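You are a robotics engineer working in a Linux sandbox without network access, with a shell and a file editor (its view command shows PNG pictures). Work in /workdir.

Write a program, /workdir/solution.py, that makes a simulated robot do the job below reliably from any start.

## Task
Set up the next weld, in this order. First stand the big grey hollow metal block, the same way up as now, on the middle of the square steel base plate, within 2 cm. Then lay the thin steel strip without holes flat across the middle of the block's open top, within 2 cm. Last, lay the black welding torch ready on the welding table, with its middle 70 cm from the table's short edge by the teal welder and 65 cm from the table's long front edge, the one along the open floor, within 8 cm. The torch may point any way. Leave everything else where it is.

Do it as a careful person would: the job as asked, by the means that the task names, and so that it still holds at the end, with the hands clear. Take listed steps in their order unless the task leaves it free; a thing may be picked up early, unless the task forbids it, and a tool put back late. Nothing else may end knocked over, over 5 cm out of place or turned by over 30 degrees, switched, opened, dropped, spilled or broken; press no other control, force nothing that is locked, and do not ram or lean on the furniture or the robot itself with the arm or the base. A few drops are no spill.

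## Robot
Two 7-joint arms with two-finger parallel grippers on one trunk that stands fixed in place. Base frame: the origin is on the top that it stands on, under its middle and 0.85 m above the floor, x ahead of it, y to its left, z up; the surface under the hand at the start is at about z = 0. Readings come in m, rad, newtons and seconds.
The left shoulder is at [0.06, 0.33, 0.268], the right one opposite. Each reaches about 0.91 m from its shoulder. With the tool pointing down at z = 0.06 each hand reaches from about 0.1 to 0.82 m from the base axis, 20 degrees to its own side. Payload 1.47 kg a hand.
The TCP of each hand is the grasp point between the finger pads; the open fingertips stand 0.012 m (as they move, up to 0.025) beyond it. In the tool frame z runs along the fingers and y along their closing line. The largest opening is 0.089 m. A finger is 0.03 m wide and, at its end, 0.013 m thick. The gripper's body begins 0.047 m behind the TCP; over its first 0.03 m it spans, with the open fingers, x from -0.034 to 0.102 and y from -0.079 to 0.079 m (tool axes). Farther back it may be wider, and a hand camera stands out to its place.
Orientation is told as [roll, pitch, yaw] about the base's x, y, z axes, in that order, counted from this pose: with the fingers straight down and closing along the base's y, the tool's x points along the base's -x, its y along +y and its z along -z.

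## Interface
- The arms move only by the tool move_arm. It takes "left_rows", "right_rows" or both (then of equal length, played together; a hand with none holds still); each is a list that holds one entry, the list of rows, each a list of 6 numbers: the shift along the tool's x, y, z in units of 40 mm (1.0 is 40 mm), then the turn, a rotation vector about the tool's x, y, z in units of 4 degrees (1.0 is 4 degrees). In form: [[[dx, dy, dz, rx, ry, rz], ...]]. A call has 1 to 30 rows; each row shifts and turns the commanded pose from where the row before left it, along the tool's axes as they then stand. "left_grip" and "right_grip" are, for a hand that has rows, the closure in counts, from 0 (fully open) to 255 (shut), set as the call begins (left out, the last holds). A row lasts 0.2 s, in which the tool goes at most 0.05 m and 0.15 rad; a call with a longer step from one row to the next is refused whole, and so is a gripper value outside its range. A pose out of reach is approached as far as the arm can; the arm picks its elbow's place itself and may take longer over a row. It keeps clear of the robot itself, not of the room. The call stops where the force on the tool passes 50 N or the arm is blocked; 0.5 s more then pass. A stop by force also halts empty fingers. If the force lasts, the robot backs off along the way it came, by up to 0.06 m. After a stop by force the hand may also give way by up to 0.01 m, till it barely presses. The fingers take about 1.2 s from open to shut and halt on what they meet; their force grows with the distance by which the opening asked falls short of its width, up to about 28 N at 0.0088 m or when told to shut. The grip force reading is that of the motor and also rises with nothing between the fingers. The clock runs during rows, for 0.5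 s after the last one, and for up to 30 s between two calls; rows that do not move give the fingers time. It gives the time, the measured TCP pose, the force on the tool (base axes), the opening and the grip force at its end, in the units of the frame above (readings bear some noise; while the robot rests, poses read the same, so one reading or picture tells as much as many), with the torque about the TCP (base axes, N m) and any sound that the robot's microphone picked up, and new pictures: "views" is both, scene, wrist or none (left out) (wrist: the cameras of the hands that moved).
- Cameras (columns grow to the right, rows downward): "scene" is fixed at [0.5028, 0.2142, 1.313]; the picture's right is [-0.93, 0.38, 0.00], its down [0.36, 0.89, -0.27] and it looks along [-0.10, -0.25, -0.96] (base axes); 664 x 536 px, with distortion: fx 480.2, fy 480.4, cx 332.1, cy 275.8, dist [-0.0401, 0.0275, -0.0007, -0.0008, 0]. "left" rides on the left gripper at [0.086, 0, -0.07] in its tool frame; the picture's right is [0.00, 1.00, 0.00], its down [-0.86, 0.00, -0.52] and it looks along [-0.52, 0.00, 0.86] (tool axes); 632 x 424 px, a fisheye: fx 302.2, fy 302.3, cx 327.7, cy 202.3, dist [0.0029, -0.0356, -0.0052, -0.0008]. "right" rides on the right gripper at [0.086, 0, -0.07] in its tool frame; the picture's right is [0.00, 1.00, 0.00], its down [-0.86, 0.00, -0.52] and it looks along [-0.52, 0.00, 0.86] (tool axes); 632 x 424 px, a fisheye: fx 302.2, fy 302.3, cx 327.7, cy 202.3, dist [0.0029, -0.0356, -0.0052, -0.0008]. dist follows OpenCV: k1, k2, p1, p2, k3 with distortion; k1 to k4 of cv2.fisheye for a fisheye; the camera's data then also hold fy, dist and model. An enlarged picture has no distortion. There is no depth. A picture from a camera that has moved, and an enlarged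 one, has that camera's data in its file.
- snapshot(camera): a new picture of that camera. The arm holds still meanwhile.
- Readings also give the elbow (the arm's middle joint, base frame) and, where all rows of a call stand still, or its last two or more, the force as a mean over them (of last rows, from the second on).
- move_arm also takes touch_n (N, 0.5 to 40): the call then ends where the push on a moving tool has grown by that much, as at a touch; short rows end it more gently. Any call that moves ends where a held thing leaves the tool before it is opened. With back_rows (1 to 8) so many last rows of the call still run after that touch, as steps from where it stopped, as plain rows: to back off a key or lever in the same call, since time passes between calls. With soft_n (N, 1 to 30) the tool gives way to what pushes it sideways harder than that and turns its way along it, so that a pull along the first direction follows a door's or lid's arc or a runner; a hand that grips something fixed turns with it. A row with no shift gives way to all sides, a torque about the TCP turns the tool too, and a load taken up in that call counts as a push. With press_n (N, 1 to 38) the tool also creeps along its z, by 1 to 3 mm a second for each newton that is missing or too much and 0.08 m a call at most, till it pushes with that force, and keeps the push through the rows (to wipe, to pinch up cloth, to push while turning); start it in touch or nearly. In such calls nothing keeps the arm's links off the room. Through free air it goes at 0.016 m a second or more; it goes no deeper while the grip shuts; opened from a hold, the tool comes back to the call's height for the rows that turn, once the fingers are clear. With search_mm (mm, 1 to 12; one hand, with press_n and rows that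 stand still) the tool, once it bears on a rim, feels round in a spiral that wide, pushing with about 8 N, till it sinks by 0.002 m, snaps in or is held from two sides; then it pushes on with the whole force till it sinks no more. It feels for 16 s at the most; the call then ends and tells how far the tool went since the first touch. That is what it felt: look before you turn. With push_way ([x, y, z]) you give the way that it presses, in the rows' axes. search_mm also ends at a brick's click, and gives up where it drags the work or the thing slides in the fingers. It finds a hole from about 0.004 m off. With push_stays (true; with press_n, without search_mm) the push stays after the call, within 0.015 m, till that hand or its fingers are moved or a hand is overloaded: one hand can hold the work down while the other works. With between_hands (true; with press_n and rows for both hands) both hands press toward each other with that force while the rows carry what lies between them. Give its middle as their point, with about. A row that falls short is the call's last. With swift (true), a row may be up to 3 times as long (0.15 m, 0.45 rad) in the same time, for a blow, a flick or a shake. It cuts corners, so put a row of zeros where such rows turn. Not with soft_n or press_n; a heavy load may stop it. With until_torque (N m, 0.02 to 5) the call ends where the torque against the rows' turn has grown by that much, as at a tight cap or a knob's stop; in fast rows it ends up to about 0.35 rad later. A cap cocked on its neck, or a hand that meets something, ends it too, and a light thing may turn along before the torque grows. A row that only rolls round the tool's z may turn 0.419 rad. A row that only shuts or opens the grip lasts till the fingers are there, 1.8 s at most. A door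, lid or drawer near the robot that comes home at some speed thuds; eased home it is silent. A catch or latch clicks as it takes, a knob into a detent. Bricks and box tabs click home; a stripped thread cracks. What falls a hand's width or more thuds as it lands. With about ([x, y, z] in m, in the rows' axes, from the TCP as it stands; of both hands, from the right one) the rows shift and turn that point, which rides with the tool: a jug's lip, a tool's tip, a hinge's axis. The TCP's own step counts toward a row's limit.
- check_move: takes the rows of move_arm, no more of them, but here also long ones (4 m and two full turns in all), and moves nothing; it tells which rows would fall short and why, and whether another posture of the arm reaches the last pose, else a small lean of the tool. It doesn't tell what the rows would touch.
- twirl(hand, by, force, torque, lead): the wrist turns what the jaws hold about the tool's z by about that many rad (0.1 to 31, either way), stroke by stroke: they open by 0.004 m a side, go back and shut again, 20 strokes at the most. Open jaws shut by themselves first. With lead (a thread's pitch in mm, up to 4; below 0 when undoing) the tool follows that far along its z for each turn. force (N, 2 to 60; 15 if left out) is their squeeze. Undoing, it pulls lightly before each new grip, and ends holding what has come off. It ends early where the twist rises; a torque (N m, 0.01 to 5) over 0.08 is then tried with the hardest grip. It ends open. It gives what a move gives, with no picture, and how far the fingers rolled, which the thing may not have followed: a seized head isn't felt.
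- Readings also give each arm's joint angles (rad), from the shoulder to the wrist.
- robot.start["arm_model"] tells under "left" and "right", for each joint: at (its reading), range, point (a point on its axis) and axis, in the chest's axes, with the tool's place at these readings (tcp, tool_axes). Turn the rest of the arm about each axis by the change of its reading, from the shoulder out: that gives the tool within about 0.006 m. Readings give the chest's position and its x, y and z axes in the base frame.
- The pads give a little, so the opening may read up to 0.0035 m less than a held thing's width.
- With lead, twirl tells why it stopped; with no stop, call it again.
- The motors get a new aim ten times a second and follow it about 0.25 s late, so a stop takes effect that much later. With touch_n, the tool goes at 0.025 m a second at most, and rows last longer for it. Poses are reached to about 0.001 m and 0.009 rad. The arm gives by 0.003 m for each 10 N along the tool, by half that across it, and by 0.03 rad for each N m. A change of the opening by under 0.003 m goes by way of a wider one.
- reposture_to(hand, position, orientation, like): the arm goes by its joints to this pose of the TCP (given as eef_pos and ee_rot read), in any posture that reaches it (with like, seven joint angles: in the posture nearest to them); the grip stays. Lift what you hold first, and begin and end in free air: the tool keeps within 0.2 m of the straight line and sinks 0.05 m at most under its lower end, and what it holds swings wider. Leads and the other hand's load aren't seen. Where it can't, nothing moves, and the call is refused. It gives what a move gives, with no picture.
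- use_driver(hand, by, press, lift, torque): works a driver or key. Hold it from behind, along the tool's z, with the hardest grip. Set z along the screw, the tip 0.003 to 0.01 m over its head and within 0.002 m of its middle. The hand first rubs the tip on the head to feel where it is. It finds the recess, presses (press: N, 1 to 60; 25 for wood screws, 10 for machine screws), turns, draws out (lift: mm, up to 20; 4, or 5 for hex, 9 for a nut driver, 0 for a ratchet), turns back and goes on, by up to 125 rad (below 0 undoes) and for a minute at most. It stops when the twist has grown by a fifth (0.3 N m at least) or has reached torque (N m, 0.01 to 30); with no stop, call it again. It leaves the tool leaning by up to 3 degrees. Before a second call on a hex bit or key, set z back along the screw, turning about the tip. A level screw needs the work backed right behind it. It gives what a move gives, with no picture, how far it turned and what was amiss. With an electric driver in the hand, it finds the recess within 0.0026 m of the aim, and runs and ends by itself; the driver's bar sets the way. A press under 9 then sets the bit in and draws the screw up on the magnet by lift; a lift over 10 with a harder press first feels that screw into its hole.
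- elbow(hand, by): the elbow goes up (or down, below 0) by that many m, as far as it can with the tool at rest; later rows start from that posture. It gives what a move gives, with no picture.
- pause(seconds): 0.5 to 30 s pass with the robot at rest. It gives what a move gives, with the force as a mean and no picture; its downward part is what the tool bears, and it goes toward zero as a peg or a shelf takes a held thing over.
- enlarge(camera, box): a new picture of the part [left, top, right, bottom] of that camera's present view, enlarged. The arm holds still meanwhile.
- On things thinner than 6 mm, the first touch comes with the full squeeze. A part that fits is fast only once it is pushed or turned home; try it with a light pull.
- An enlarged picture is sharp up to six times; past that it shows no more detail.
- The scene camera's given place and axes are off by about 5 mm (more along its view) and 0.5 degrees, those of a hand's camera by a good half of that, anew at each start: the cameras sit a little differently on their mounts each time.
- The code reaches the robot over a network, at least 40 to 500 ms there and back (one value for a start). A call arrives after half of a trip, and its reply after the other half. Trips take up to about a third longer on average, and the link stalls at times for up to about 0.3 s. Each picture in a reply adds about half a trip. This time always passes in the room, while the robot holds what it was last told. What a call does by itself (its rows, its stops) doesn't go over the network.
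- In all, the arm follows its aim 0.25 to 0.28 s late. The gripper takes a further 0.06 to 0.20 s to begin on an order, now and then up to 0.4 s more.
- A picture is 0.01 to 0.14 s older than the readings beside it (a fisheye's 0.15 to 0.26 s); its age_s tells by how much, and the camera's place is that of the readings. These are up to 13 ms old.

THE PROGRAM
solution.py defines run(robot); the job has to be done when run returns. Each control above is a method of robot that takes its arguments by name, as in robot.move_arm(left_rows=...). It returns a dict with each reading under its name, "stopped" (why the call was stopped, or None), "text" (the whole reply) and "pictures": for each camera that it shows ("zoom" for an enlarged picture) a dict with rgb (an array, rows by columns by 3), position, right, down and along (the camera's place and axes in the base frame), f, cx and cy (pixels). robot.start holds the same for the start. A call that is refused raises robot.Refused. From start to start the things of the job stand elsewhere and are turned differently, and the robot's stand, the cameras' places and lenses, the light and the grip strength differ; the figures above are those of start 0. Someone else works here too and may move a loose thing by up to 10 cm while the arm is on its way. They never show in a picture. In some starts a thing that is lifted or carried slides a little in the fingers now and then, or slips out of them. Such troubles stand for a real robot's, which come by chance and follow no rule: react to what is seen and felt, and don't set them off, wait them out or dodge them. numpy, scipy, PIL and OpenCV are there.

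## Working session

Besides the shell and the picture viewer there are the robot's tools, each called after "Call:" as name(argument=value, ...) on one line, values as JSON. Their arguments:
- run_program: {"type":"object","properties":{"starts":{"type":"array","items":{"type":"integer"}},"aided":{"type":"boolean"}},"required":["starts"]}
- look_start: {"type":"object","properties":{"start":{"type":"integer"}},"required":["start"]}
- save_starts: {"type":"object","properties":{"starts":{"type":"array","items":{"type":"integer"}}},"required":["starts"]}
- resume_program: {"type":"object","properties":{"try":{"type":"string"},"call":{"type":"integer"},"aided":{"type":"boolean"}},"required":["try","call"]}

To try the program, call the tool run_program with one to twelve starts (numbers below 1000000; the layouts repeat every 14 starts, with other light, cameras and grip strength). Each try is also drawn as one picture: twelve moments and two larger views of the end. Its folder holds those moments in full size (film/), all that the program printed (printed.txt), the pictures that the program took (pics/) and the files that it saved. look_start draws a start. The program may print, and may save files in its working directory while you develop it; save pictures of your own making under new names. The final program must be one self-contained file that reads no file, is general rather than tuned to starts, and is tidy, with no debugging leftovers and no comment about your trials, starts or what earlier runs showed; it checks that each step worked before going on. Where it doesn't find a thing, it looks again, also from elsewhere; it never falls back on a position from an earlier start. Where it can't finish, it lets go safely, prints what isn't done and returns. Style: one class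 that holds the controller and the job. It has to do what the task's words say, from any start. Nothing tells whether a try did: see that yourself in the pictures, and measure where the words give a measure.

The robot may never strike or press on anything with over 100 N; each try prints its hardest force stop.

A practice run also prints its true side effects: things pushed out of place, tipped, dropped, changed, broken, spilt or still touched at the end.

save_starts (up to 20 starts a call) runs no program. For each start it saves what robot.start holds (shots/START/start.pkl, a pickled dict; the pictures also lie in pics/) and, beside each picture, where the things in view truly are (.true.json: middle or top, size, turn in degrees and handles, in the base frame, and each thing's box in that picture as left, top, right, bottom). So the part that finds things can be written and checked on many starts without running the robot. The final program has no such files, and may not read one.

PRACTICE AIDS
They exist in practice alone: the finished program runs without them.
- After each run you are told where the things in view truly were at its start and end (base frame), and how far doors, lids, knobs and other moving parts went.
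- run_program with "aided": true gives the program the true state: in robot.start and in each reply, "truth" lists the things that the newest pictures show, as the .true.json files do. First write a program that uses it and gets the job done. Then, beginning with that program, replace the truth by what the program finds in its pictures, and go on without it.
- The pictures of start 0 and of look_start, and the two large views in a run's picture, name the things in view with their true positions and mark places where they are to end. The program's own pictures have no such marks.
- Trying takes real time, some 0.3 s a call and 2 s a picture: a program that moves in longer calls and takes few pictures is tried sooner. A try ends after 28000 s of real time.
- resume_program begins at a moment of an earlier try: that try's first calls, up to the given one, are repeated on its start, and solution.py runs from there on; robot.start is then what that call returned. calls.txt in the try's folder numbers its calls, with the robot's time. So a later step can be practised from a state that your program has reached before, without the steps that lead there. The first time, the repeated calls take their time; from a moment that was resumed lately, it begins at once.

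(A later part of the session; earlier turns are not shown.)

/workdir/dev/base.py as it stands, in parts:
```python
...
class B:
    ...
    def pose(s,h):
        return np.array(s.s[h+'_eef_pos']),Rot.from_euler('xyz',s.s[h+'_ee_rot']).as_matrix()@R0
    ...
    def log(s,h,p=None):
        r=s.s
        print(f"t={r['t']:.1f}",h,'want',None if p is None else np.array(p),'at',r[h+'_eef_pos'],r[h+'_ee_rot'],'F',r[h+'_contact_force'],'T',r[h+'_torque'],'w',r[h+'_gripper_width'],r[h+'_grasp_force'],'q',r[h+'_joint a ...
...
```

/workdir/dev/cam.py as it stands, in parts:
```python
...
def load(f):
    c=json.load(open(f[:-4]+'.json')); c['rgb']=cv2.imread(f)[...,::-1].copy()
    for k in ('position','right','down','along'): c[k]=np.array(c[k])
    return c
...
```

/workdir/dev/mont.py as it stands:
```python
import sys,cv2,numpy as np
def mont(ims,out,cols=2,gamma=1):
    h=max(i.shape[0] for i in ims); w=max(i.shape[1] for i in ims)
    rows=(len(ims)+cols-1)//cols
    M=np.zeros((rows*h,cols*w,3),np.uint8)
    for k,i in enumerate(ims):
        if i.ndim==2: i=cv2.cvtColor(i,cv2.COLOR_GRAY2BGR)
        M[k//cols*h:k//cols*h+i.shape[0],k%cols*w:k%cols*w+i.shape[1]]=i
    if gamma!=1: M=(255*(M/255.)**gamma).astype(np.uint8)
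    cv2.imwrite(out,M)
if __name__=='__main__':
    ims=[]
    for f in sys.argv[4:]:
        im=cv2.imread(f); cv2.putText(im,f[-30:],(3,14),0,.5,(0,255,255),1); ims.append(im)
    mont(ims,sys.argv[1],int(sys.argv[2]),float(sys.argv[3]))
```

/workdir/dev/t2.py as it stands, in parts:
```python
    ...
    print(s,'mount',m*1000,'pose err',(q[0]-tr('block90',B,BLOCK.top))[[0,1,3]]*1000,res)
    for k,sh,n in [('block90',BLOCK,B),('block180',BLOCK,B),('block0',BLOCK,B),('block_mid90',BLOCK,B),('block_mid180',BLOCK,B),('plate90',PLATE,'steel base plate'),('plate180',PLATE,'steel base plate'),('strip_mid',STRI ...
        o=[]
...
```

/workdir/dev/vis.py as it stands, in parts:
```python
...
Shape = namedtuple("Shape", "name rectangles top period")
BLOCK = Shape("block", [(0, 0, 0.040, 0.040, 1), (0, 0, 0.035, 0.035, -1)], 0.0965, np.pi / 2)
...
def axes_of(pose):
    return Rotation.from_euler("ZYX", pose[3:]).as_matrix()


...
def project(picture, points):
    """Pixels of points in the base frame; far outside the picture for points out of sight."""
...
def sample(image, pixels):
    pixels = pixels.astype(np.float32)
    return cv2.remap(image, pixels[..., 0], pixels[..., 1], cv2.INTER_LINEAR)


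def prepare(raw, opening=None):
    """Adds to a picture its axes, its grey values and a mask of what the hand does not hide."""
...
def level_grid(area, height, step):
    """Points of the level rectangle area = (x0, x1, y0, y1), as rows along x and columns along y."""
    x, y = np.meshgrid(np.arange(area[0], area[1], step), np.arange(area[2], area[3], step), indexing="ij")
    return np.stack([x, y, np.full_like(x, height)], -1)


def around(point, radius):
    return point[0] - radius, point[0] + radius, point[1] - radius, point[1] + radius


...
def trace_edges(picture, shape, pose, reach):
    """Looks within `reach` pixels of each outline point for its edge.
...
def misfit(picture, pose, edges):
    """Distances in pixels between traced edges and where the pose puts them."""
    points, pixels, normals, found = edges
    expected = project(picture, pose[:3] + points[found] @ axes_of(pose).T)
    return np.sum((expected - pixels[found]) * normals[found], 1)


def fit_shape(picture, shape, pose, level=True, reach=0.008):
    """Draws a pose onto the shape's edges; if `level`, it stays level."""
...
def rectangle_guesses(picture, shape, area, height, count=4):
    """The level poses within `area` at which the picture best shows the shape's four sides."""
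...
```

```bash
cd /workdir/dev; cat > a.py <<'E'
import pickle,sys
from vis import *
from mont import mont
np.set_printoptions(precision=2,suppress=True,linewidth=200)
for s in (1,8,5,9,12):
    D={d['tag']:d for d in pickle.load(open(f'../runs/009_start{s}/data.pkl','rb'))}
    for k in ('block90','block_mid90'):
        d=D[k]; p=prepare(d['pictures'][d['hand']],0.089); sh=BLOCK
        t=[t for t in d['truth'] if t['name']=='hollow metal block'][0]; t=np.array([*t['centre'][:2],sh.top,np.radians(t['yaw']),0,0])
        g=max([x for dz in (-0.008,0,0.008) for x in rectangle_guesses(p,sh,around(t,0.03),sh.top+dz)],key=lambda g:g[6])
        f=fit_shape(p,sh,g[:6]); e=list(trace_edges(p,sh,f.pose,3)); fd=e[3].copy(); e[3]=np.ones_like(fd)
        r=misfit(p,f.pose,e); r[~fd]=np.nan
        print(s,k,np.nanmedian(r.reshape(8,15),1), np.linalg.norm(p['position']-f.pose[:3])/302*1000)
# torch label/trigger via bundle
LAB=Shape('l',[(0,0,0.0123,0.015,1)],0.054,2*np.pi)
ims=[]
for s in (1,7,8,5,9,12):
    D={d['tag']:d for d in pickle.load(open(f'../runs/009_start{s}/data.pkl','rb'))}
    for k in ('torch_far','torch_mid98','torch_near98','torch_near188','torch_low188','torch_mid188'):
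        d=D[k]; p=prepare(d['pictures'][d['hand']],0.089)
        t=[t for t in d['truth'] if t['name']=='welding torch'][0]; t=np.array([t['centre'][0]-0.0985,t['centre'][1]-0.017,0.054,np.radians(82),0,0])
        f=fit_shape(p,LAB,t); e=list(trace_edges(p,LAB,f.pose,3)); fd=e[3].copy(); e[3]=np.ones_like(fd)
        r=misfit(p,f.pose,e); r[~fd]=np.nan
        print(s,k,(f.pose-t)[:4]*1000,round(f.support,2),np.nanmedian(r.reshape(4,15),1))
        if s in (1,7,8):
            g=level_grid((-0.03,0.03,-0.03,0.03),0,0.0003)@axes_of(f.pose).T+f.pose[:3]
            im=sample(p['rgb'],project(p,g))[...,::-1].copy()
            cv2.rectangle(im,(50,59),(150,141),(0,255,0),1); ims.append(im)
mont(ims,'../v/m.png',6)
E
python a.py
```

```text
1 block90 [2.37 0.25 1.   0.5  0.25 1.5  1.25 0.5 ] 0.45429459158674174
1 block_mid90 [0.75 0.5  0.5  0.25 1.   0.5  1.25 0.25] 0.6904274732825103
8 block90 [0.25 1.25 0.25 0.25 2.5  0.25 1.75 0.25] 0.46509378545392344
8 block_mid90 [0.75 0.5  0.25 0.25 0.75 0.5  0.5  0.25] 0.689467635936679
5 block90 [2.12 0.5  0.75 0.   0.5  1.5  0.5  0.25] 0.45260834251058
5 block_mid90 [0.5  0.5  0.5  0.25 1.   0.5  1.   0.25] 0.683190249296668
9 block90 [0.25 1.5  0.5  0.25 2.5  0.5  1.5  0.5 ] 0.4508717765705287
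9 block_mid90 [0.5  0.5  0.5  0.25 1.5  0.5  1.25 0.25] 0.6721409092683618
12 block90 [0.25 1.75 0.25 0.5  2.75 0.25 2.   0.5 ] 0.46604528800831
12 block_mid90 [0.75 0.75 0.25 0.25 1.   0.5  1.25 0.5 ] 0.6950999811895145
1 torch_far [4.42 0.96 6.7  3.94] 1.0 [ 0.25  0.25 -0.25 -0.25]
1 torch_mid98 [ 3.74  0.16  5.07 -2.74] 1.0 [ 0.25  0.25 -0.25 -0.25]
1 torch_near98 [ 3.29 -0.9   2.97  2.16] 1.0 [ 0.25  0.25 -0.25 -0.25]
1 torch_near188 [ 1.44 -2.43  1.09  8.29] 1.0 [ 0.    0.   -0.25  0.  ]
1 torch_low188 [ 2.02 -2.41  2.68  0.36] 1.0 [ 0.25  0.25 -0.25 -0.25]
1 torch_mid188 [ 3.73 -1.92  3.09 -9.05] 1.0 [0. 0. 0. 0.]
7 torch_far [ 2.6   2.22  4.89 -3.1 ] 1.0 [0.25 0.25 0.   0.  ]
7 torch_mid98 [ 2.18  2.81 -0.16  2.11] 1.0 [0. 0. 0. 0.]
7 torch_near98 [ 2.12  2.74  0.25 -0.08] 1.0 [ 0.25  0.25 -0.25  0.  ]
7 torch_near188 [ 6.71 -0.34  0.28  1.84] 1.0 [ 0.5   0.25 -0.5  -0.25]
7 torch_low188 [-8.01  1.73 -2.06 -0.82] 0.72 [ 0.    0.    0.   -0.37]
7 torch_mid188 [-2.82  1.45  1.58 -5.08] 0.67 [0.5  0.   0.   0.25]
8 torch_far [5.53 2.52 6.23 8.15] 1.0 [0.25 0.25 0.   0.  ]
8 torch_mid98 [5.67 1.12 2.17 5.66] 1.0 [0. 0. 0. 0.]
8 torch_near98 [ 5.32  0.34 -1.97 -4.45] 1.0 [ 0.25  0.25 -0.25 -0.25]
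8 torch_near188 [-9.13 -1.2  -4.01 -2.99] 0.67 [ 0.25 -0.25  0.25  0.75]
8 torch_low188 [ 25.92  -3.5   16.71 -10.57] 0.6 [ 0.  0. nan  0.]
8 torch_mid188 [ 6.06 -2.81  1.38 -0.04] 1.0 [ 0.25  0.25  0.   -0.25]
5 torch_far [ 5.8   2.81 10.01  5.11] 1.0 [0. 0. 0. 0.]
5 torch_mid98 [ 4.34 -0.46  5.65 -0.52] 1.0 [0. 0. 0. 0.]
5 torch_near98 [ 3.41 -0.14  1.53  1.39] 1.0 [0. 0. 0. 0.]
5 torch_near188 [  4.41  -2.21   2.07 -18.07] 1.0 [ 0.25  0.25 -0.5  -0.5 ]
5 torch_low188 [ 3.17 -2.62  0.27 -5.24] 1.0 [ 0.25  0.5  -0.75 -0.25]
5 torch_mid188 [ 5.6  -2.19  6.42 -0.33] 1.0 [ 0.25  0.25 -0.25  0.  ]
9 torch_far [ 5.73  2.79 11.67 -2.95] 1.0 [ 0.    0.25 -0.25  0.  ]
9 torch_mid98 [3.31 3.83 7.02 0.79] 1.0 [ 0.25  0.5   0.   -0.25]
9 torch_near98 [3.38 3.52 6.9  3.26] 1.0 [0.25 0.   0.   0.  ]
9 torch_near188 [ 7.44 -2.39  6.35 -2.2 ] 1.0 [ 0.25  0.25 -0.25 -0.25]
9 torch_low188 [ 7.17 -2.57  5.79  3.57] 1.0 [ 0.25  0.25 -0.25 -0.25]
9 torch_mid188 [ 8.68 -2.87  9.7  -7.53] 1.0 [ 0.25  0.    0.   -0.25]
12 torch_far [ 6.66  0.39  4.04 -2.38] 1.0 [ 0.    0.25 -0.25  0.  ]
12 torch_mid98 [  4.27  -0.     1.5  -17.04] 1.0 [ 0.25  0.25 -0.25 -0.25]
12 torch_near98 [ 4.35 -0.58  1.2   4.02] 1.0 [0.   0.25 0.   0.  ]
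12 torch_near188 [ 4.79 -3.76  2.5  -8.13] 1.0 [ 0.25  0.5  -0.5  -0.25]
12 torch_low188 [16.56 -2.93 12.35 -1.98] 0.75 [ 0.  0. nan  0.]
12 torch_mid188 [  4.19  -3.83   1.84 -14.72] 1.0 [ 0.25  0.5  -0.25 -0.25]/workdir/dev/a.py:24: RuntimeWarning: All-NaN slice encountered
  print(s,k,(f.pose-t)[:4]*1000,round(f.support,2),np.nanmedian(r.reshape(4,15),1))
```

View /workdir/v/m.png

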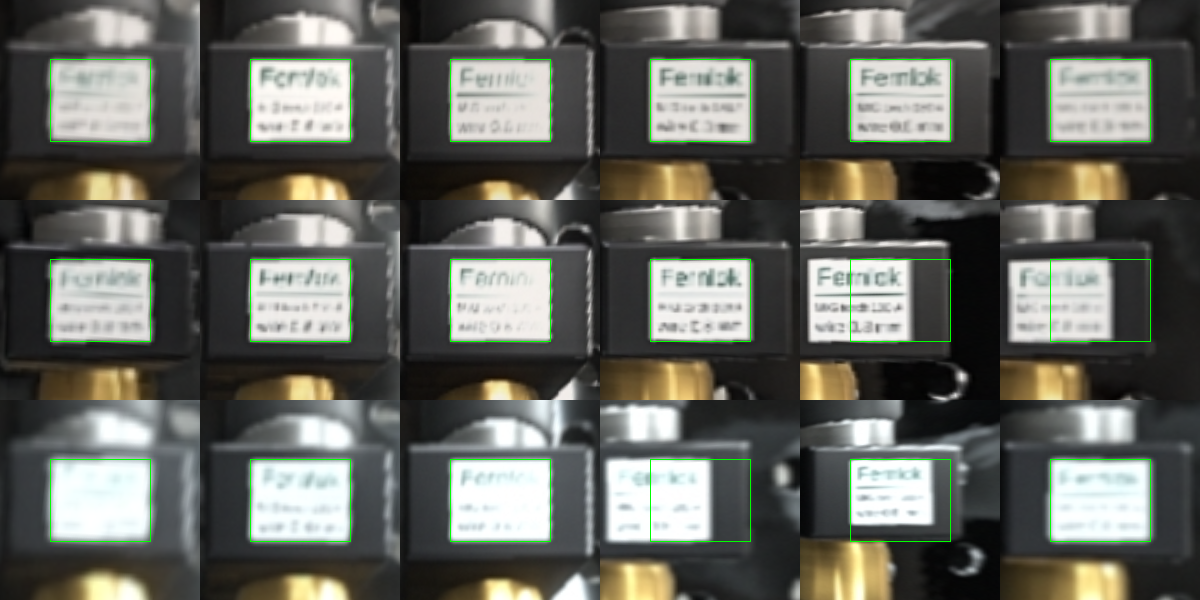

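```bash
cd /workdir; P=runs/003_start0/pics; python dev/mont.py v/m.png 2 0.9 $P/039_left.png $P/044_left.png $P/045_left.png $P/051_left.png $P/052_left.png $P/057_left.png
```

```text
(no output)
```

View /workdir/v/m.png

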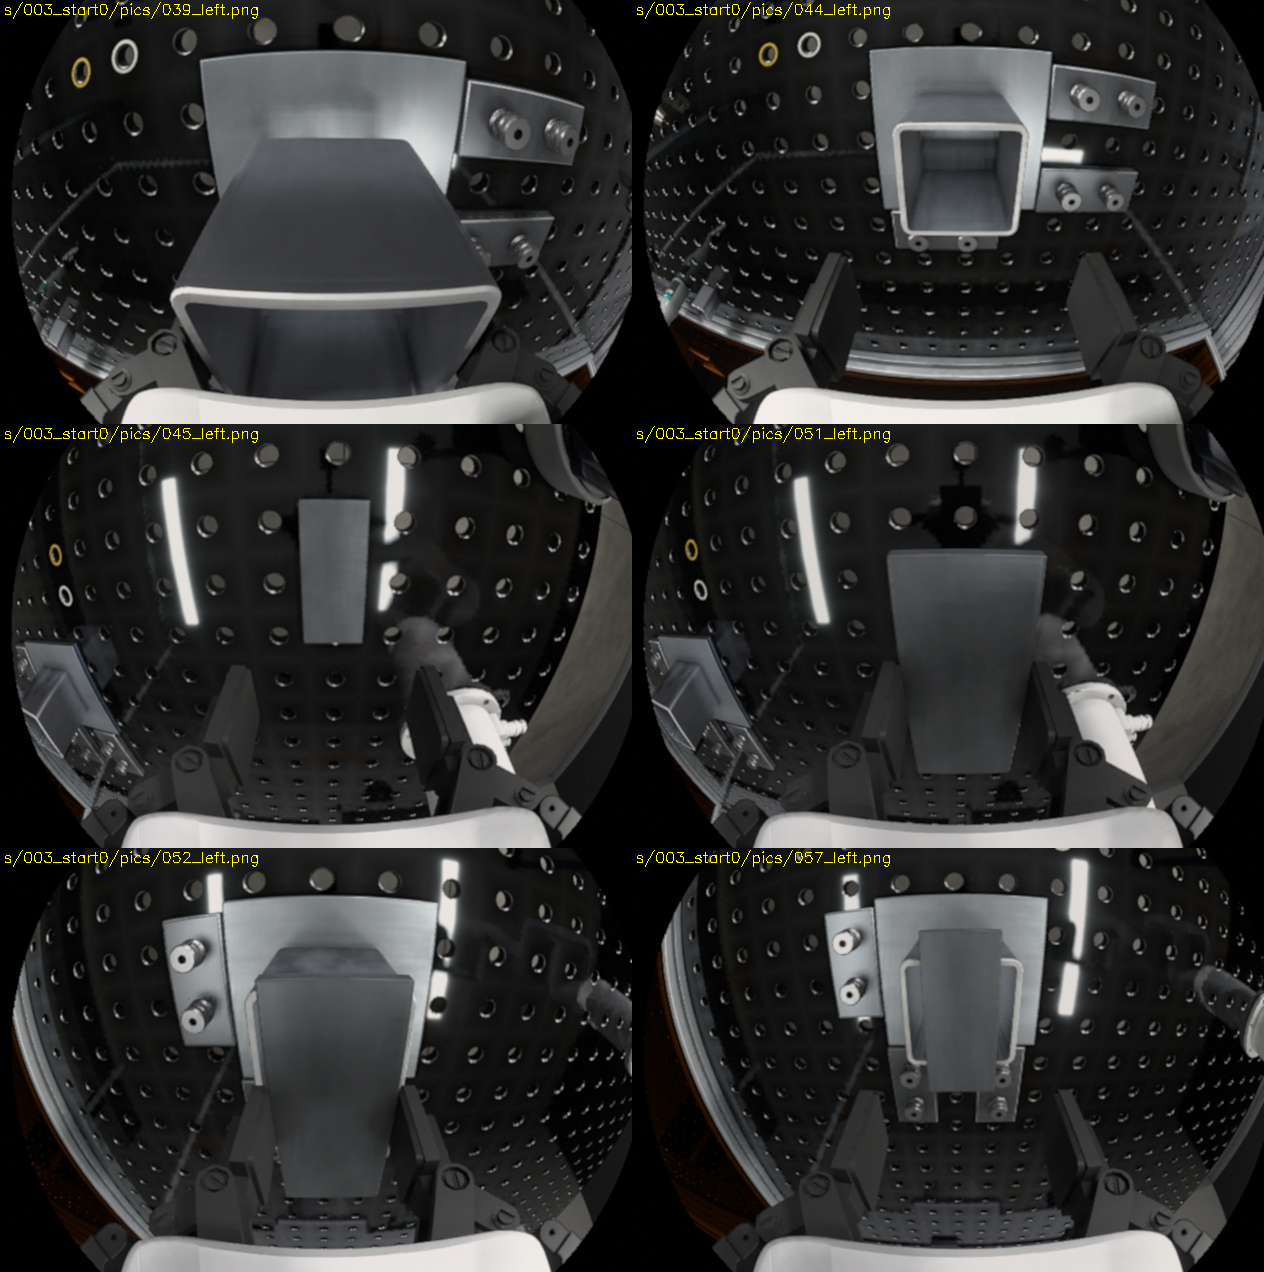

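```bash
cd /workdir/dev; cp vis.py vis_old.py; cat > vis.py <<'E'
"""Sets up the next weld: block on the base plate, strip across the block, torch ready on the table.

Poses are arrays of x, y, z, yaw, pitch, roll in the base frame. A thing's pose is that of the
middle of its top face; a hand's pose is that of its TCP, with zero angles for fingers straight down.
"""

from collections import namedtuple

import cv2
import numpy as np
from scipy import ndimage
from scipy.optimize import least_squares
from scipy.spatial.transform import Rotation

UP = np.array([0.0, 0.0, 1.0])


def rectangle(half_x, half_y, outward=1):
    """A rectangle's sides, each as middle, direction from bright to dark, and half length."""
    return [side for way in (1, -1) for side in ((way * half_x, 0, way * outward, 0, half_y),
                                                 (0, way * half_y, 0, way * outward, half_x))]


# What a thing looks like from above. top: its height when it lies on the table. period: the turn that
# leaves its look unchanged. plain: it is a blank sheet, which may look darker than its surroundings.
Shape = namedtuple("Shape", "name sides top period plain")
BLOCK = Shape("block", rectangle(0.0397, 0.0397) + rectangle(0.0355, 0.0355, -1), 0.0965, np.pi / 2, False)
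STRIP = Shape("strip", rectangle(0.0598, 0.0249), 0.006, np.pi, True)
PLATE = Shape("base plate", rectangle(0.0787, 0.0787), 0.008, np.pi / 2, True)
TORCH = Shape("torch", rectangle(0.0123, 0.0151), 0.054, 2 * np.pi, False)  # the label on its clamp
CORNER = Shape("table corner", [(0, 0.11, 1, 0, 0.11), (0.19, 0, 0, 1, 0.19)], 0.0, 2 * np.pi, False)

Fit = namedtuple("Fit", "pose support visible")


def axes_of(pose):
    return Rotation.from_euler("ZYX", pose[3:]).as_matrix()


def to_base(pose, points):
    """Points given in a pose's own axes, in the base frame."""
    return pose[:3] + np.asarray(points, float) @ axes_of(pose).T


def level(point, height, yaw):
    return np.array([point[0], point[1], height, yaw, 0.0, 0.0])


def nearest_turn(angle, period, wish):
    """The angle plus whole periods that comes nearest to `wish`."""
    return wish + (angle - wish + period / 2) % period - period / 2


def around(point, radius):
    return point[0] - radius, point[0] + radius, point[1] - radius, point[1] + radius


def level_grid(area, height, step):
    """Points of the level rectangle area = (x0, x1, y0, y1), as rows along x and columns along y."""
    x, y = np.meshgrid(np.arange(area[0], area[1], step), np.arange(area[2], area[3], step), indexing="ij")
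    return np.stack([x, y, np.full_like(x, height)], -1)


def fingertip(opening):
    """How far the fingertips stand beyond the TCP."""
    return float(np.interp(opening, [0.033, 0.047, 0.054, 0.065, 0.0745, 0.089],
                           [0.0248, 0.0234, 0.0224, 0.0200, 0.0174, 0.0124]))


def project(picture, points):
    """Pixels of points in a hand's fisheye picture; far outside it for points out of sight."""
    x, y, z = np.moveaxis((points - picture["position"]) @ picture["axes"].T, -1, 0)
    radius = np.hypot(x, y) + 1e-12
    angle = np.arctan2(radius, z)
    scale = angle * np.polyval([*picture["dist"][::-1], 1], angle ** 2) / radius
    pixels = np.stack([picture["f"] * x * scale + picture["cx"], picture["fy"] * y * scale + picture["cy"]], -1)
    return np.where((angle < 1.05)[..., None], pixels, -1000.0)


def sample(image, pixels):
    pixels = pixels.astype(np.float32)
    return cv2.remap(image, pixels[..., 0], pixels[..., 1], cv2.INTER_LINEAR)


def remount(picture, mount):
    """The picture with its camera shifted and turned by `mount`, in the camera's own axes."""
    axes = picture["axes"]
    return dict(picture, position=picture["position"] + axes.T @ mount[:3],
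                axes=Rotation.from_rotvec(mount[3:]).as_matrix() @ axes)


def prepare(raw, opening):
    """Adds to a hand's picture its axes, its grey values and a mask of what the gripper leaves in sight."""
    picture = dict(raw, position=np.array(raw["position"], float),
                   axes=np.array([raw["right"], raw["down"], raw["along"]], float))
    picture["grey"] = cv2.GaussianBlur(raw["rgb"].astype(np.float32).mean(2), (0, 0), 0.7)
    picture["clear"] = clear = np.ones(picture["grey"].shape, np.float32)
    in_tool = dict(picture, position=np.array([0.086, 0, -0.07]),
                   axes=np.array([[0, 1, 0], [-0.856, 0, -0.517], [-0.517, 0, 0.856]]))
    tip = fingertip(opening) + 0.004
    for side in (-1, 1):
        finger = [(x, side * (opening / 2 + y), z) for x in (-0.019, 0.019)
                  for y, z in ((-0.004, tip), (0.017, tip), (-0.012, -0.045), (0.04, -0.04))]
        cv2.fillConvexPoly(clear, cv2.convexHull(project(in_tool, np.array(finger)).astype(np.int32)), 0)
    clear[int(project(in_tool, np.array([0.034, 0, -0.04]))[1]):] = 0
    return picture


def hide(picture, pose, half_x, half_y, depth):
    """The picture with a box that hangs `depth` below the pose masked out."""
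    corners = [(x, y, z) for x in (-half_x, half_x) for y in (-half_y, half_y) for z in (0, -depth)]
    pixels = project(picture, to_base(pose, corners)).astype(np.int32)
    clear = picture["clear"].copy()
    cv2.fillConvexPoly(clear, cv2.convexHull(pixels[pixels[:, 0] > -1000]), 0)
    return dict(picture, clear=clear)


def trace_edges(picture, shape, pose, reach):
    """Looks within `reach` pixels of points along the shape's sides for their edge.

    Gives the points, the pixels found and the edges' normals there, and the share of sides in sight."""
    sides = np.repeat(np.array(shape.sides, float), 15, 0)
    middles, normals = (np.pad(part, ((0, 0), (0, 1))) for part in (sides[:, :2], sides[:, 2:4]))
    tangents = np.cross(UP, normals)
    points = middles + tangents * sides[:, 4:] * np.resize(np.linspace(-0.8, 0.8, 15), (len(sides), 1))
    pixels, across, along = (project(picture, to_base(pose, points + 1e-3 * way)) for way in (0, normals, tangents))
    normal = (along - pixels)[:, ::-1] * (1, -1)
    normal *= np.sign(np.sum(normal * (across - pixels), 1))[:, None]
    normal /= np.linalg.norm(normal, axis=1)[:, None] + 1e-9
    offsets = np.arange(-reach - 1, reach + 1.01, 0.25)
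    line = pixels[:, None] + offsets[:, None] * normal[:, None]
    grey = np.mean([sample(picture["grey"], line + k * normal[:, None, ::-1] * (1, -1)) for k in (-1, 0, 1)], 0)
    drop = grey[:, :-8] - grey[:, 8:]
    if shape.plain:
        drop = np.maximum(drop, -0.7 * drop)
    contrast = drop / (grey[:, :-8] + grey[:, 8:] + 30)
    offsets = offsets[4:-4]
    peak = (drop == ndimage.maximum_filter1d(drop, 5, axis=1)) & (contrast > 0.015)
    peak[:, [0, -1]] = False
    merit = np.where(peak, np.minimum(contrast, 0.15) * (1 - 0.5 * (offsets / reach) ** 2), 0)
    visible = sample(picture["clear"], pixels[None])[0] > 0.99
    found = visible & (merit.max(1) > 0)
    pixels = pixels + offsets[merit.argmax(1)][:, None] * normal
    return (points[found], pixels[found], normal[found]), visible.mean()


def misfit(picture, pose, edges):
    """Distances in pixels between traced edges and where the pose puts them."""
    points, pixels, normals = edges
    return np.sum((project(picture, to_base(pose, points)) - pixels) * normals, 1)


def fit_shape(picture, shape, pose, may_tilt=False, reach=0.004):
    """Draws a pose onto the shape's edges; the support is the share of visible sides that then agree."""
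    pose = np.array(pose, float)
    stiffness = np.array([10, 10, 60, 1, 6, 6][:6 if may_tilt else 4])
    free = len(stiffness)
    pixels = max(3.0, reach * picture["f"] / np.linalg.norm(pose[:3] - picture["position"]))
    for span in (pixels, max(3.0, pixels / 2), 3.0):
        edges, _ = trace_edges(picture, shape, pose, span)

        def errors(change):
            return np.concatenate([misfit(picture, pose + np.pad(change, (0, 6 - free)), edges), stiffness * change])

        pose[:free] += least_squares(errors, np.zeros(free), loss="cauchy", f_scale=span / 4,
                                     x_scale=1 / stiffness, max_nfev=15).x
    edges, visible = trace_edges(picture, shape, pose, 3.0)
    agreeing = np.sum(np.abs(misfit(picture, pose, edges)) < 1.5)
    return Fit(pose, agreeing / max(1.0, 15 * len(shape.sides) * visible), visible)


def roughness(picture, shape, pose):
    """The share of a sheet's inside that holds edges, as of holes or pins."""
    half_x, half_y = np.max(shape.sides, 0)[:2] - 0.006
    pixels = project(picture, to_base(pose, level_grid((-half_x, half_x, -half_y, half_y), 0, 0.002)))
    grey = np.log(sample(picture["grey"], pixels) + 20)
    clear = cv2.erode(sample(picture["clear"], pixels), np.ones((3, 3))) > 0.99
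    return np.sum((np.hypot(*np.gradient(grey)) > 0.05) & clear) / max(1, clear.sum())


def shape_guesses(picture, shape, area, height, yaws):
    """The level poses within `area` at which the picture best shows the shape's sides, with their scores."""
    sides = np.array(shape.sides, float)
    step = max(0.002, sides[:, 4].max() / 40)
    margin = np.max(np.hypot(sides[:, 0], sides[:, 1]) + sides[:, 4]) + 3 * step
    grid = level_grid(np.add(area, [-margin, margin, -margin, margin]), height, step)
    pixels = project(picture, grid)
    clear = cv2.erode(sample(picture["clear"], pixels), np.ones((5, 5))) > 0.99
    slopes = np.array(np.gradient(cv2.GaussianBlur(np.log(sample(picture["grey"], pixels) + 20), (0, 0), 0.8)))
    strength = np.hypot(*slopes) * clear
    layers = np.dstack([*(slopes * clear / (strength + 0.05)), np.minimum(strength / 0.1, 1)]).astype(np.float32)
    size = int(np.hypot(*strength.shape))
    best, best_yaw = np.full(strength.shape, -1.0, np.float32), np.zeros(strength.shape)
    for yaw in yaws:
        turn = axes_of(level((0, 0), 0, yaw))[:2, :2]
        warp = np.c_[turn.T, np.array(strength.shape[::-1]) / 2 - turn.T @ (size / 2, size / 2)]
        turned = cv2.warpAffine(layers, warp, (size, size), flags=cv2.INTER_LINEAR | cv2.WARP_INVERSE_MAP)
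        responses = []
        for x, y, normal_x, normal_y, half in sides:
            drop = turned[..., :2] @ (turn @ (-normal_x, -normal_y)).astype(np.float32)
            if shape.plain:
                drop = np.maximum(drop, -0.7 * drop)
            length = int(1.8 * half / step) | 1
            window, slack = ((length, 1), (2, 1)) if normal_x else ((1, length), (1, 2))
            response = cv2.dilate(cv2.blur(drop, window), np.ones(slack))
            responses.append(np.roll(response, (-round(x / step), -round(y / step)), (0, 1)))
        score = 0.75 * np.mean(responses, 0) + 0.25 * np.min(responses, 0)
        if shape.plain:
            score -= cv2.blur(turned[..., 2], [int((2 * half - 0.014) / step) | 1 for half in sides.max(0)[1::-1]])
        score = cv2.warpAffine(score, warp, strength.shape[::-1])
        best_yaw[score > best] = yaw
        best = np.maximum(best, score)
    inside = np.all((grid[..., :2] >= area[::2]) & (grid[..., :2] <= area[1::2]), -1)
    peaks = map(tuple, np.argwhere((best == ndimage.maximum_filter(best, 9)) & inside))
    return [(level(grid[peak], height, best_yaw[peak]), best[peak])
            for peak in sorted(peaks, key=lambda peak: -best[peak])[:3]]


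def colours(picture, points):
    """Masks of the red, the brass and the teal among a grid of points."""
    red, green, blue = np.moveaxis(sample(picture["rgb"], project(picture, points)).astype(float), -1, 0)
    return ((red > 90) & (red > 1.5 * green) & (red > 1.5 * blue),
            (red > 70) & (green > 0.6 * red) & (green < red) & (blue < 0.65 * green),
            (green > 35) & (red < 0.65 * green) & (np.abs(blue - green) < 0.3 * green))


def torch_guesses(picture, area):
    """Poses of the torch's label, which lies between a red trigger and a brass nut 12 cm apart."""
    grid = level_grid(np.add(area, [-0.1, 0.1, -0.1, 0.1]), 0.048, 0.002)
    spots = []
    for mask, smallest in zip(colours(picture, grid), (15, 40)):
        labels, count = ndimage.label(ndimage.binary_closing(mask, iterations=3))
        spots.append([grid[labels == n].mean(0) for n in range(1, count + 1)
                      if smallest < np.sum(labels == n) < 800])
    return [level(trigger + 0.72 * (nut - trigger), TORCH.top, np.arctan2(*(nut - trigger)[1::-1]))
            for trigger in spots[0] for nut in spots[1] if 0.10 < np.linalg.norm(nut - trigger) < 0.14]
E
cat > t3.py <<'E'
import pickle,sys,time
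from vis import *
np.set_printoptions(precision=1,suppress=True,linewidth=200)
N={'hollow metal block':BLOCK,'steel test strip':STRIP,'steel base plate':PLATE}
ALL=lambda sh: np.arange(0,sh.period,np.radians(4))
mode=sys.argv[1]
for s in (1,7,8,5,9,12):
    D={d['tag']:d for d in pickle.load(open(f'../runs/009_start{s}/data.pkl','rb'))}
    T={}
    for k,d in D.items():
        for t in d['truth']: T[t['name']]=t
        p=prepare(d['pictures'][d['hand']],0.089)
        if mode=='c' and k.startswith('corner'):
            c=np.array(T['welding table tool side']['top'][:2])+(-0.65,-0.38)
            out=[]
            for g,sc in shape_guesses(p,CORNER,(-0.35,0.15,-1.05,-0.45),0,np.radians(np.arange(-24,25,4))):
                f=fit_shape(p,CORNER,g,reach=0.015); goal=to_base(f.pose,(0.65,0.7,0))[:2]-c-(0.65,0.7)
                teal=colours(p,to_base(f.pose,level_grid((0,1.0,-0.6,0),0,0.01)))[2].mean()
                out.append(f"{sc:.2f}/{f.support:.2f}/{f.visible:.2f} e{(f.pose[:3]-[*c,0])*1000} g{goal*1000} teal{teal:.2f}")
            print(s,k,*out[:2],sep=' | ')
        if mode=='t' and d['hand']=='right':
            t=level(np.add(T['welding torch']['centre'][:2],(-0.094,-0.0175)),0.054,np.radians(82))
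            out=[]
            for g in torch_guesses(p,(0.1,0.85,-0.7,0.2)):
                g2,sc=shape_guesses(p,TORCH,around(g,0.018),0.054,g[3]+np.radians(np.arange(-12,13,4)))[0]
                f=fit_shape(p,TORCH,g2)
                out.append(f"{(g-t)[[0,1,3]]*1000} {sc:.2f}/{f.support:.2f}/{f.visible:.2f} {(f.pose-t)[:4]*1000}")
            print(s,k,*out,sep=' | ')
        if mode=='r' and k in('over','plate90','block_mid90','strip_mid','strip_near'):
            for n,sh in N.items():
                t0=time.time(); out=[]
                for g,sc in shape_guesses(p,sh,(0.08,0.75,-0.2,0.65),sh.top,ALL(sh)):
                    f=fit_shape(p,sh,g); e=(f.pose[:2]-T[n]['centre'][:2])*1000; ok=np.hypot(*e)<20
                    out.append(f"{'*' if ok else ' '}{sc:.2f}/{f.support:.2f}/{f.visible:.2f}"+(f"/{roughness(p,sh,f.pose):.2f}" if sh.plain else ''))
                print(sh.name[:5],s,k,f'{time.time()-t0:.1f}s',*out[:2])
E
python t3.py c; python t3.py t;  python t3.py r | sort -s -k1,1
```

```text
1 | corner | 0.49/1.00/0.63 e[ 4.6 -4.4  0.2] g[ 2.4 -2.4] teal0.21 | 0.40/0.67/1.00 e[  3.6 129.3  -0. ] g[  3.4 129.5] teal0.18
1 | corner2 | 0.44/0.78/0.90 e[127.9  -4.1   0.4] g[127.8  -4. ] teal0.23 | 0.44/1.00/0.63 e[ 6.3 -3.8  0.2] g[ 7.7 -5.1] teal0.23
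7 | corner | 0.59/1.00/0.77 e[4.  0.6 0.1] g[4.3 0.4] teal0.20 | 0.43/0.60/1.00 e[ 4.2 76.8 -0.7] g[-2.1 82.6] teal0.19
7 | corner2 | 0.41/0.79/0.80 e[82.2  0.1  0.1] g[82.3  0. ] teal0.17 | 0.39/0.73/1.00 e[130.4   0.1   0.1] g[130.9  -0.3] teal0.17
8 | corner | 0.42/1.00/0.60 e[8.  2.1 0.2] g[10.3 -0. ] teal0.16 | 0.41/0.63/1.00 e[  8.8 231.6   0.2] g[ 19.7 221.3] teal0.14
8 | corner2 | 0.56/1.00/0.73 e[10.9  2.3  0. ] g[13.1  0.2] teal0.24 | 0.48/0.87/0.77 e[34.9  2.5  0.2] g[37.3  0.2] teal0.24
5 | corner | 0.43/1.00/0.60 e[ 5.4 -1.3  0.4] g[11.4 -6.9] teal0.20 | 0.42/0.73/1.00 e[  7.2 180.5  -0. ] g[ 11.  176.8] teal0.16
5 | corner2 | 0.55/1.00/0.73 e[ 5.4 -3.1  0. ] g[ 8.4 -5.9] teal0.25 | 0.47/0.83/0.77 e[29.5 -3.3  0.2] g[31.8 -5.4] teal0.24
9 | corner | 0.57/1.00/0.77 e[-0.3 -4.6  0.1] g[ 1.1 -5.9] teal0.22 | 0.45/0.70/1.00 e[-1.2 81.2 -0.3] g[ 6.9 73.7] teal0.20
9 | corner2 | 0.46/0.70/1.00 e[177.6  -7.3   0.1] g[175.8  -5.6] teal0.23 | 0.42/0.83/0.77 e[125.6  -7.2   0.3] g[123.9  -5.6] teal0.23
12 | corner | 0.49/1.00/0.67 e[ 9.  -0.3  0.1] g[11.1 -2.2] teal0.21 | 0.41/0.77/1.00 e[  9.7 105.8  -0.6] g[  5.4 109.8] teal0.19
12 | corner2 | 0.44/1.00/0.63 e[ 8.3 -2.9  0.1] g[13.6 -7.9] teal0.24 | 0.41/0.95/0.67 e[34.  -3.   0.1] g[39.3 -7.9] teal0.24
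1 | corner
1 | corner2
1 | torch_far | [ -1.3   2.6 -26.3] 0.83/1.00/1.00 [-0.5  1.   5.1  6.4]
1 | torch_mid98 | [ -2.    1.4 -18.5] 0.85/1.00/1.00 [-1.   0.4  4.3 -3.2]
1 | torch_near98 | [ -1.1   2.8 -18.6] 0.85/1.00/1.00 [-1.5 -0.8  2.2  1.9]
1 | torch_near188 | [   0.6   -1.1 -112.2] 0.87/1.00/1.00 [-3.4 -1.9  0.8  8.9]
1 | torch_low188
1 | torch_mid188 | [ -0.1  -0.9 -77.6] 0.87/1.00/1.00 [-1.3 -1.3  2.2 -6.8]
7 | corner
7 | corner2
7 | torch_far | [ -1.9   4.5 -20.8] 0.88/1.00/1.00 [-2.1  2.6  3.9 -2.7]
7 | torch_mid98 | [ -0.8   7.  -17.5] 0.85/1.00/1.00 [-2.6  3.  -1.1  2. ]
7 | torch_near98 | [ -0.8   7.4 -24.2] 0.84/1.00/1.00 [-2.6  2.9 -0.4 -0.4]
7 | torch_near188 | [   6.4    1.  -108.5] 0.87/1.00/1.00 [ 1.9  0.2 -0.2  2. ]
7 | torch_low188
7 | torch_mid188 | [  6.2   1.3 -69.9] 0.88/1.00/1.00 [ 5.2  0.2  2.8 12.6]
8 | corner
8 | corner2
8 | torch_far | [  5.5   5.  -63.9] 0.81/1.00/1.00 [0.6 2.3 4.5 5.7]
8 | torch_mid98 | [  3.1   5.  -25.6] 0.84/1.00/1.00 [0.9 1.2 1.2 5. ]
8 | torch_near98 | [  5.1   6.1 -43.1] 0.83/1.00/1.00 [ 0.6  0.5 -2.6 -5.3]
8 | torch_near188 | [   7.4   -2.2 -106.3] 0.85/1.00/1.00 [ 1.5 -2.8 -0.6 -2.3]
8 | torch_low188
8 | torch_mid188 | [  4.2  -1.3 -64.4] 0.86/1.00/1.00 [ 1.  -2.2  0.3 -1.5]
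5 | corner
5 | corner2
5 | torch_far | [  4.9   3.8 -63.1] 0.79/1.00/1.00 [1.  2.8 9.  0.9]
5 | torch_mid98 | [  1.1   0.7 -42.3] 0.83/1.00/1.00 [-0.4 -0.4  4.6  1.4]
5 | torch_near98 | [  2.6   5.1 -48.4] 0.83/1.00/1.00 [-1.3  0.1  1.  -1.3]
5 | torch_near188 | [   3.5   -1.1 -124.6] 0.86/1.00/1.00 [ -0.5  -1.7   1.6 -19.6]
5 | torch_low188
5 | torch_mid188 | [  1.3  -1.  -90. ] 0.86/1.00/1.00 [ 0.5 -1.7  5.6  2.8]
9 | corner
9 | corner2
9 | torch_far | [ -0.3   4.5 -40.7] 0.87/1.00/1.00 [ 1.1  3.2 11.  -1.7]
9 | torch_mid98 | [ -1.6   5.5 -17.1] 0.87/1.00/1.00 [-1.5  3.9  6.   1.3]
9 | torch_near98 | [ -2.    4.3 -27.8] 0.86/1.00/1.00 [-1.4  3.7  6.3  0.5]
9 | torch_near188 | [   2.7   -1.2 -114.4] 0.88/1.00/1.00 [ 2.7 -1.8  6.1 -0.7]
9 | torch_low188
9 | torch_mid188 | [  1.3  -0.6 -71.1] 0.88/1.00/1.00 [  3.6  -2.3   8.6 -11.9]
12 | corner
12 | corner2
12 | torch_far | [  2.1   2.8 -32.4] 0.84/1.00/1.00 [ 1.7  0.5  2.3 -3.4]
12 | torch_mid98 | [ -0.3   3.2 -21.6] 0.84/1.00/1.00 [ -0.5   0.1   0.4 -15.2]
12 | torch_near98 | [  0.5   3.4 -20.7] 0.84/1.00/1.00 [-0.4 -0.5  0.4  4.8]
12 | torch_near188 | [   2.7   -3.2 -116.7] 0.88/1.00/1.00 [-0.3 -3.2  1.8 -7.5]
12 | torch_low188
12 | torch_mid188 | [  2.1  -2.6 -88. ] 0.87/1.00/1.00 [ -1.2  -3.2   0.3 -12.1]
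base  1 over 1.8s *0.68/0.92/1.00/0.00  0.13/0.67/1.00/0.21
base  1 plate90 2.0s *0.74/0.92/1.00/0.00  0.19/0.65/1.00/0.16
base  1 block_mid90 1.9s *0.22/0.96/0.40/0.00  0.14/0.65/0.62/0.11
base  1 strip_mid 2.0s *0.65/0.93/1.00/0.00  0.14/0.70/1.00/0.25
base  1 strip_near 1.9s *0.43/1.00/0.73/0.00  0.10/0.57/0.50/0.18
base  7 over 2.2s *0.43/1.00/0.82/0.00  0.14/0.64/0.73/0.10
base  7 plate90 2.1s *0.73/0.98/1.00/0.00  0.19/0.57/1.00/0.15
base  7 block_mid90 1.7s *0.37/1.00/0.63/0.00  0.15/0.43/0.58/0.45
base  7 strip_mid 2.1s *0.56/0.95/0.95/0.00  0.19/0.68/1.00/0.16
base  7 strip_near 2.0s *0.26/0.84/0.52/0.00  0.11/0.42/0.43/0.00
base  8 over 2.0s *0.69/0.90/1.00/0.00  0.13/0.67/1.00/0.21
base  8 plate90 2.1s *0.74/0.98/1.00/0.00  0.18/0.63/1.00/0.18
base  8 block_mid90 2.0s *0.22/0.96/0.38/0.00  0.13/0.58/0.63/0.11
base  8 strip_mid 1.5s *0.21/0.93/0.48/0.04 *0.19/1.00/0.45/0.00
base  8 strip_near 1.9s  0.17/0.96/0.43/0.04  0.13/1.00/0.62/0.31
base  5 over 2.3s *0.68/0.98/1.00/0.00  0.13/0.68/1.00/0.22
base  5 plate90 2.6s *0.73/0.90/1.00/0.00  0.21/0.65/1.00/0.16
base  5 block_mid90 2.0s *0.23/0.96/0.42/0.00  0.12/0.61/0.63/0.13
base  5 strip_mid 1.9s *0.45/1.00/0.85/0.00  0.12/0.94/0.27/0.13
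base  5 strip_near 2.5s *0.26/0.95/0.65/0.00  0.17/0.82/0.37/0.07
base  9 over 1.6s *0.51/0.98/0.85/0.00  0.10/0.67/0.80/0.20
base  9 plate90 1.8s *0.65/1.00/1.00/0.00  0.18/0.62/1.00/0.16
base  9 block_mid90 1.9s *0.21/0.95/0.37/0.00  0.14/0.46/0.62/0.15
base  9 strip_mid 1.9s  0.13/1.00/0.28/0.10  0.09/0.88/0.42/0.34
base  9 strip_near 1.8s  0.11/0.62/0.48/0.13  0.09/1.00/0.28/0.38
base  12 over 1.9s *0.71/0.97/1.00/0.00  0.12/0.75/1.00/0.21
base  12 plate90 2.1s *0.76/1.00/1.00/0.00  0.19/0.65/1.00/0.15
base  12 block_mid90 2.3s *0.23/1.00/0.40/0.00  0.19/0.84/0.62/0.17
base  12 strip_mid 2.8s *0.60/1.00/0.90/0.00  0.12/0.94/0.30/0.09
base  12 strip_near 2.4s *0.45/1.00/0.77/0.00  0.14/0.93/0.25/0.60
block 1 over 2.0s  0.30/0.68/1.00  0.26/0.60/1.00
block 1 plate90 2.1s  0.23/0.57/1.00  0.20/0.25/1.00
block 1 block_mid90 2.0s *0.84/1.00/1.00 *0.34/0.60/1.00
block 1 strip_mid 2.2s  0.22/0.53/1.00  0.21/0.38/1.00
block 1 strip_near 2.7s  0.27/0.31/0.97  0.25/0.42/0.74
block 7 over 2.0s *0.33/1.00/0.53  0.29/0.55/1.00
block 7 plate90 2.4s  0.19/0.32/1.00  0.19/0.31/0.86
block 7 block_mid90 2.1s *0.79/1.00/1.00  0.27/0.48/1.00
block 7 strip_mid 1.8s  0.22/0.45/1.00  0.22/0.53/1.00
block 7 strip_near 2.4s  0.28/0.28/1.00  0.27/0.34/0.73
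block 8 over 2.3s  0.30/0.61/1.00  0.27/0.64/1.00
block 8 plate90 2.5s  0.19/0.38/1.00  0.19/0.33/1.00
block 8 block_mid90 2.2s *0.86/1.00/1.00 *0.33/0.58/1.00
block 8 strip_mid 2.2s *0.80/1.00/1.00 *0.26/0.55/1.00
block 8 strip_near 1.7s *0.34/0.99/0.64  0.34/0.39/1.00
block 5 over 2.0s  0.28/0.64/1.00  0.26/0.55/1.00
block 5 plate90 3.0s  0.25/0.31/1.00  0.21/0.32/1.00
block 5 block_mid90 2.1s *0.83/1.00/1.00  0.32/0.60/1.00
block 5 strip_mid 2.3s *0.42/0.99/0.75 *0.28/0.64/0.97
block 5 strip_near 2.6s  0.26/0.29/0.99  0.25/0.33/0.91
block 9 over 1.6s *0.31/1.00/0.50  0.29/0.72/1.00
block 9 plate90 1.9s  0.21/0.34/1.00  0.20/0.45/1.00
block 9 block_mid90 2.0s *0.61/1.00/1.00 *0.29/0.62/1.00
block 9 strip_mid 2.1s *0.47/1.00/0.82  0.24/0.46/1.00
block 9 strip_near 2.2s  0.25/0.36/0.94  0.21/0.36/0.99
block 12 over 2.1s  0.29/0.71/1.00  0.29/0.81/1.00
block 12 plate90 2.2s  0.23/0.65/1.00  0.19/0.53/1.00
block 12 block_mid90 2.0s *0.86/1.00/1.00 *0.35/0.60/1.00
block 12 strip_mid 2.3s  0.20/0.59/1.00  0.19/0.30/1.00
block 12 strip_near 3.0s  0.28/0.42/1.00  0.26/0.36/0.80
strip 1 over 2.4s *0.69/1.00/1.00/0.00  0.32/0.72/1.00/0.00
strip 1 plate90 2.4s *0.69/0.98/1.00/0.00  0.31/0.50/1.00/0.00
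strip 1 block_mid90 2.3s  0.66/1.00/1.00/0.01  0.25/0.67/0.72/0.00
strip 1 strip_mid 2.7s *0.75/1.00/1.00/0.00  0.28/0.50/1.00/0.00
strip 1 strip_near 3.1s *0.74/1.00/1.00/0.00  0.31/0.50/1.00/0.00
strip 7 over 3.0s *0.70/1.00/1.00/0.00  0.33/0.62/1.00/0.00
strip 7 plate90 2.8s *0.74/1.00/1.00/0.00  0.31/0.52/1.00/0.00
strip 7 block_mid90 2.7s *0.30/1.00/0.68/0.01  0.29/0.50/1.00/0.00
strip 7 strip_mid 2.5s *0.71/1.00/1.00/0.00  0.30/0.50/1.00/0.00
strip 7 strip_near 2.8s *0.72/0.98/1.00/0.00  0.25/0.50/1.00/0.00
strip 8 over 2.7s  0.31/0.67/1.00/0.00  0.24/0.50/1.00/0.00
strip 8 plate90 2.8s  0.30/0.50/1.00/0.00  0.30/0.50/1.00/0.00
strip 8 block_mid90 2.7s *0.70/0.98/1.00/0.00  0.23/0.64/0.70/0.00
strip 8 strip_mid 2.3s *0.69/1.00/1.00/0.00  0.20/0.57/1.00/0.11
strip 8 strip_near 2.1s *0.66/0.97/1.00/0.00  0.23/0.48/1.00/0.02
strip 5 over 2.5s *0.33/0.95/0.73/0.00  0.31/0.65/1.00/0.00
strip 5 plate90 3.5s  0.30/0.50/1.00/0.00  0.29/0.50/1.00/0.00
strip 5 block_mid90 2.4s *0.32/1.00/0.67/0.00  0.24/0.62/0.80/0.00
strip 5 strip_mid 2.7s *0.65/0.98/1.00/0.00  0.30/0.51/0.98/0.00
strip 5 strip_near 2.9s *0.59/0.97/1.00/0.01  0.29/0.50/1.00/0.00
strip 9 over 2.1s  0.33/0.62/1.00/0.00  0.27/0.62/1.00/0.00
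strip 9 plate90 2.5s  0.29/0.50/1.00/0.00  0.28/0.50/1.00/0.00
strip 9 block_mid90 2.5s *0.66/1.00/1.00/0.00  0.23/0.62/0.67/0.00
strip 9 strip_mid 2.8s *0.66/0.92/1.00/0.00  0.17/0.87/0.52/0.08
strip 9 strip_near 2.6s *0.66/1.00/1.00/0.00  0.13/0.56/0.60/0.25
strip 12 over 2.4s *0.61/1.00/1.00/0.00  0.33/0.62/1.00/0.00
strip 12 plate90 2.5s *0.71/1.00/1.00/0.00  0.31/0.52/1.00/0.00
strip 12 block_mid90 2.6s *0.34/1.00/0.70/0.00  0.25/0.64/0.70/0.00
strip 12 strip_mid 3.2s *0.75/1.00/1.00/0.00  0.29/0.50/1.00/0.00
strip 12 strip_near 3.2s *0.61/1.00/1.00/0.02  0.31/0.50/1.00/0.00
```

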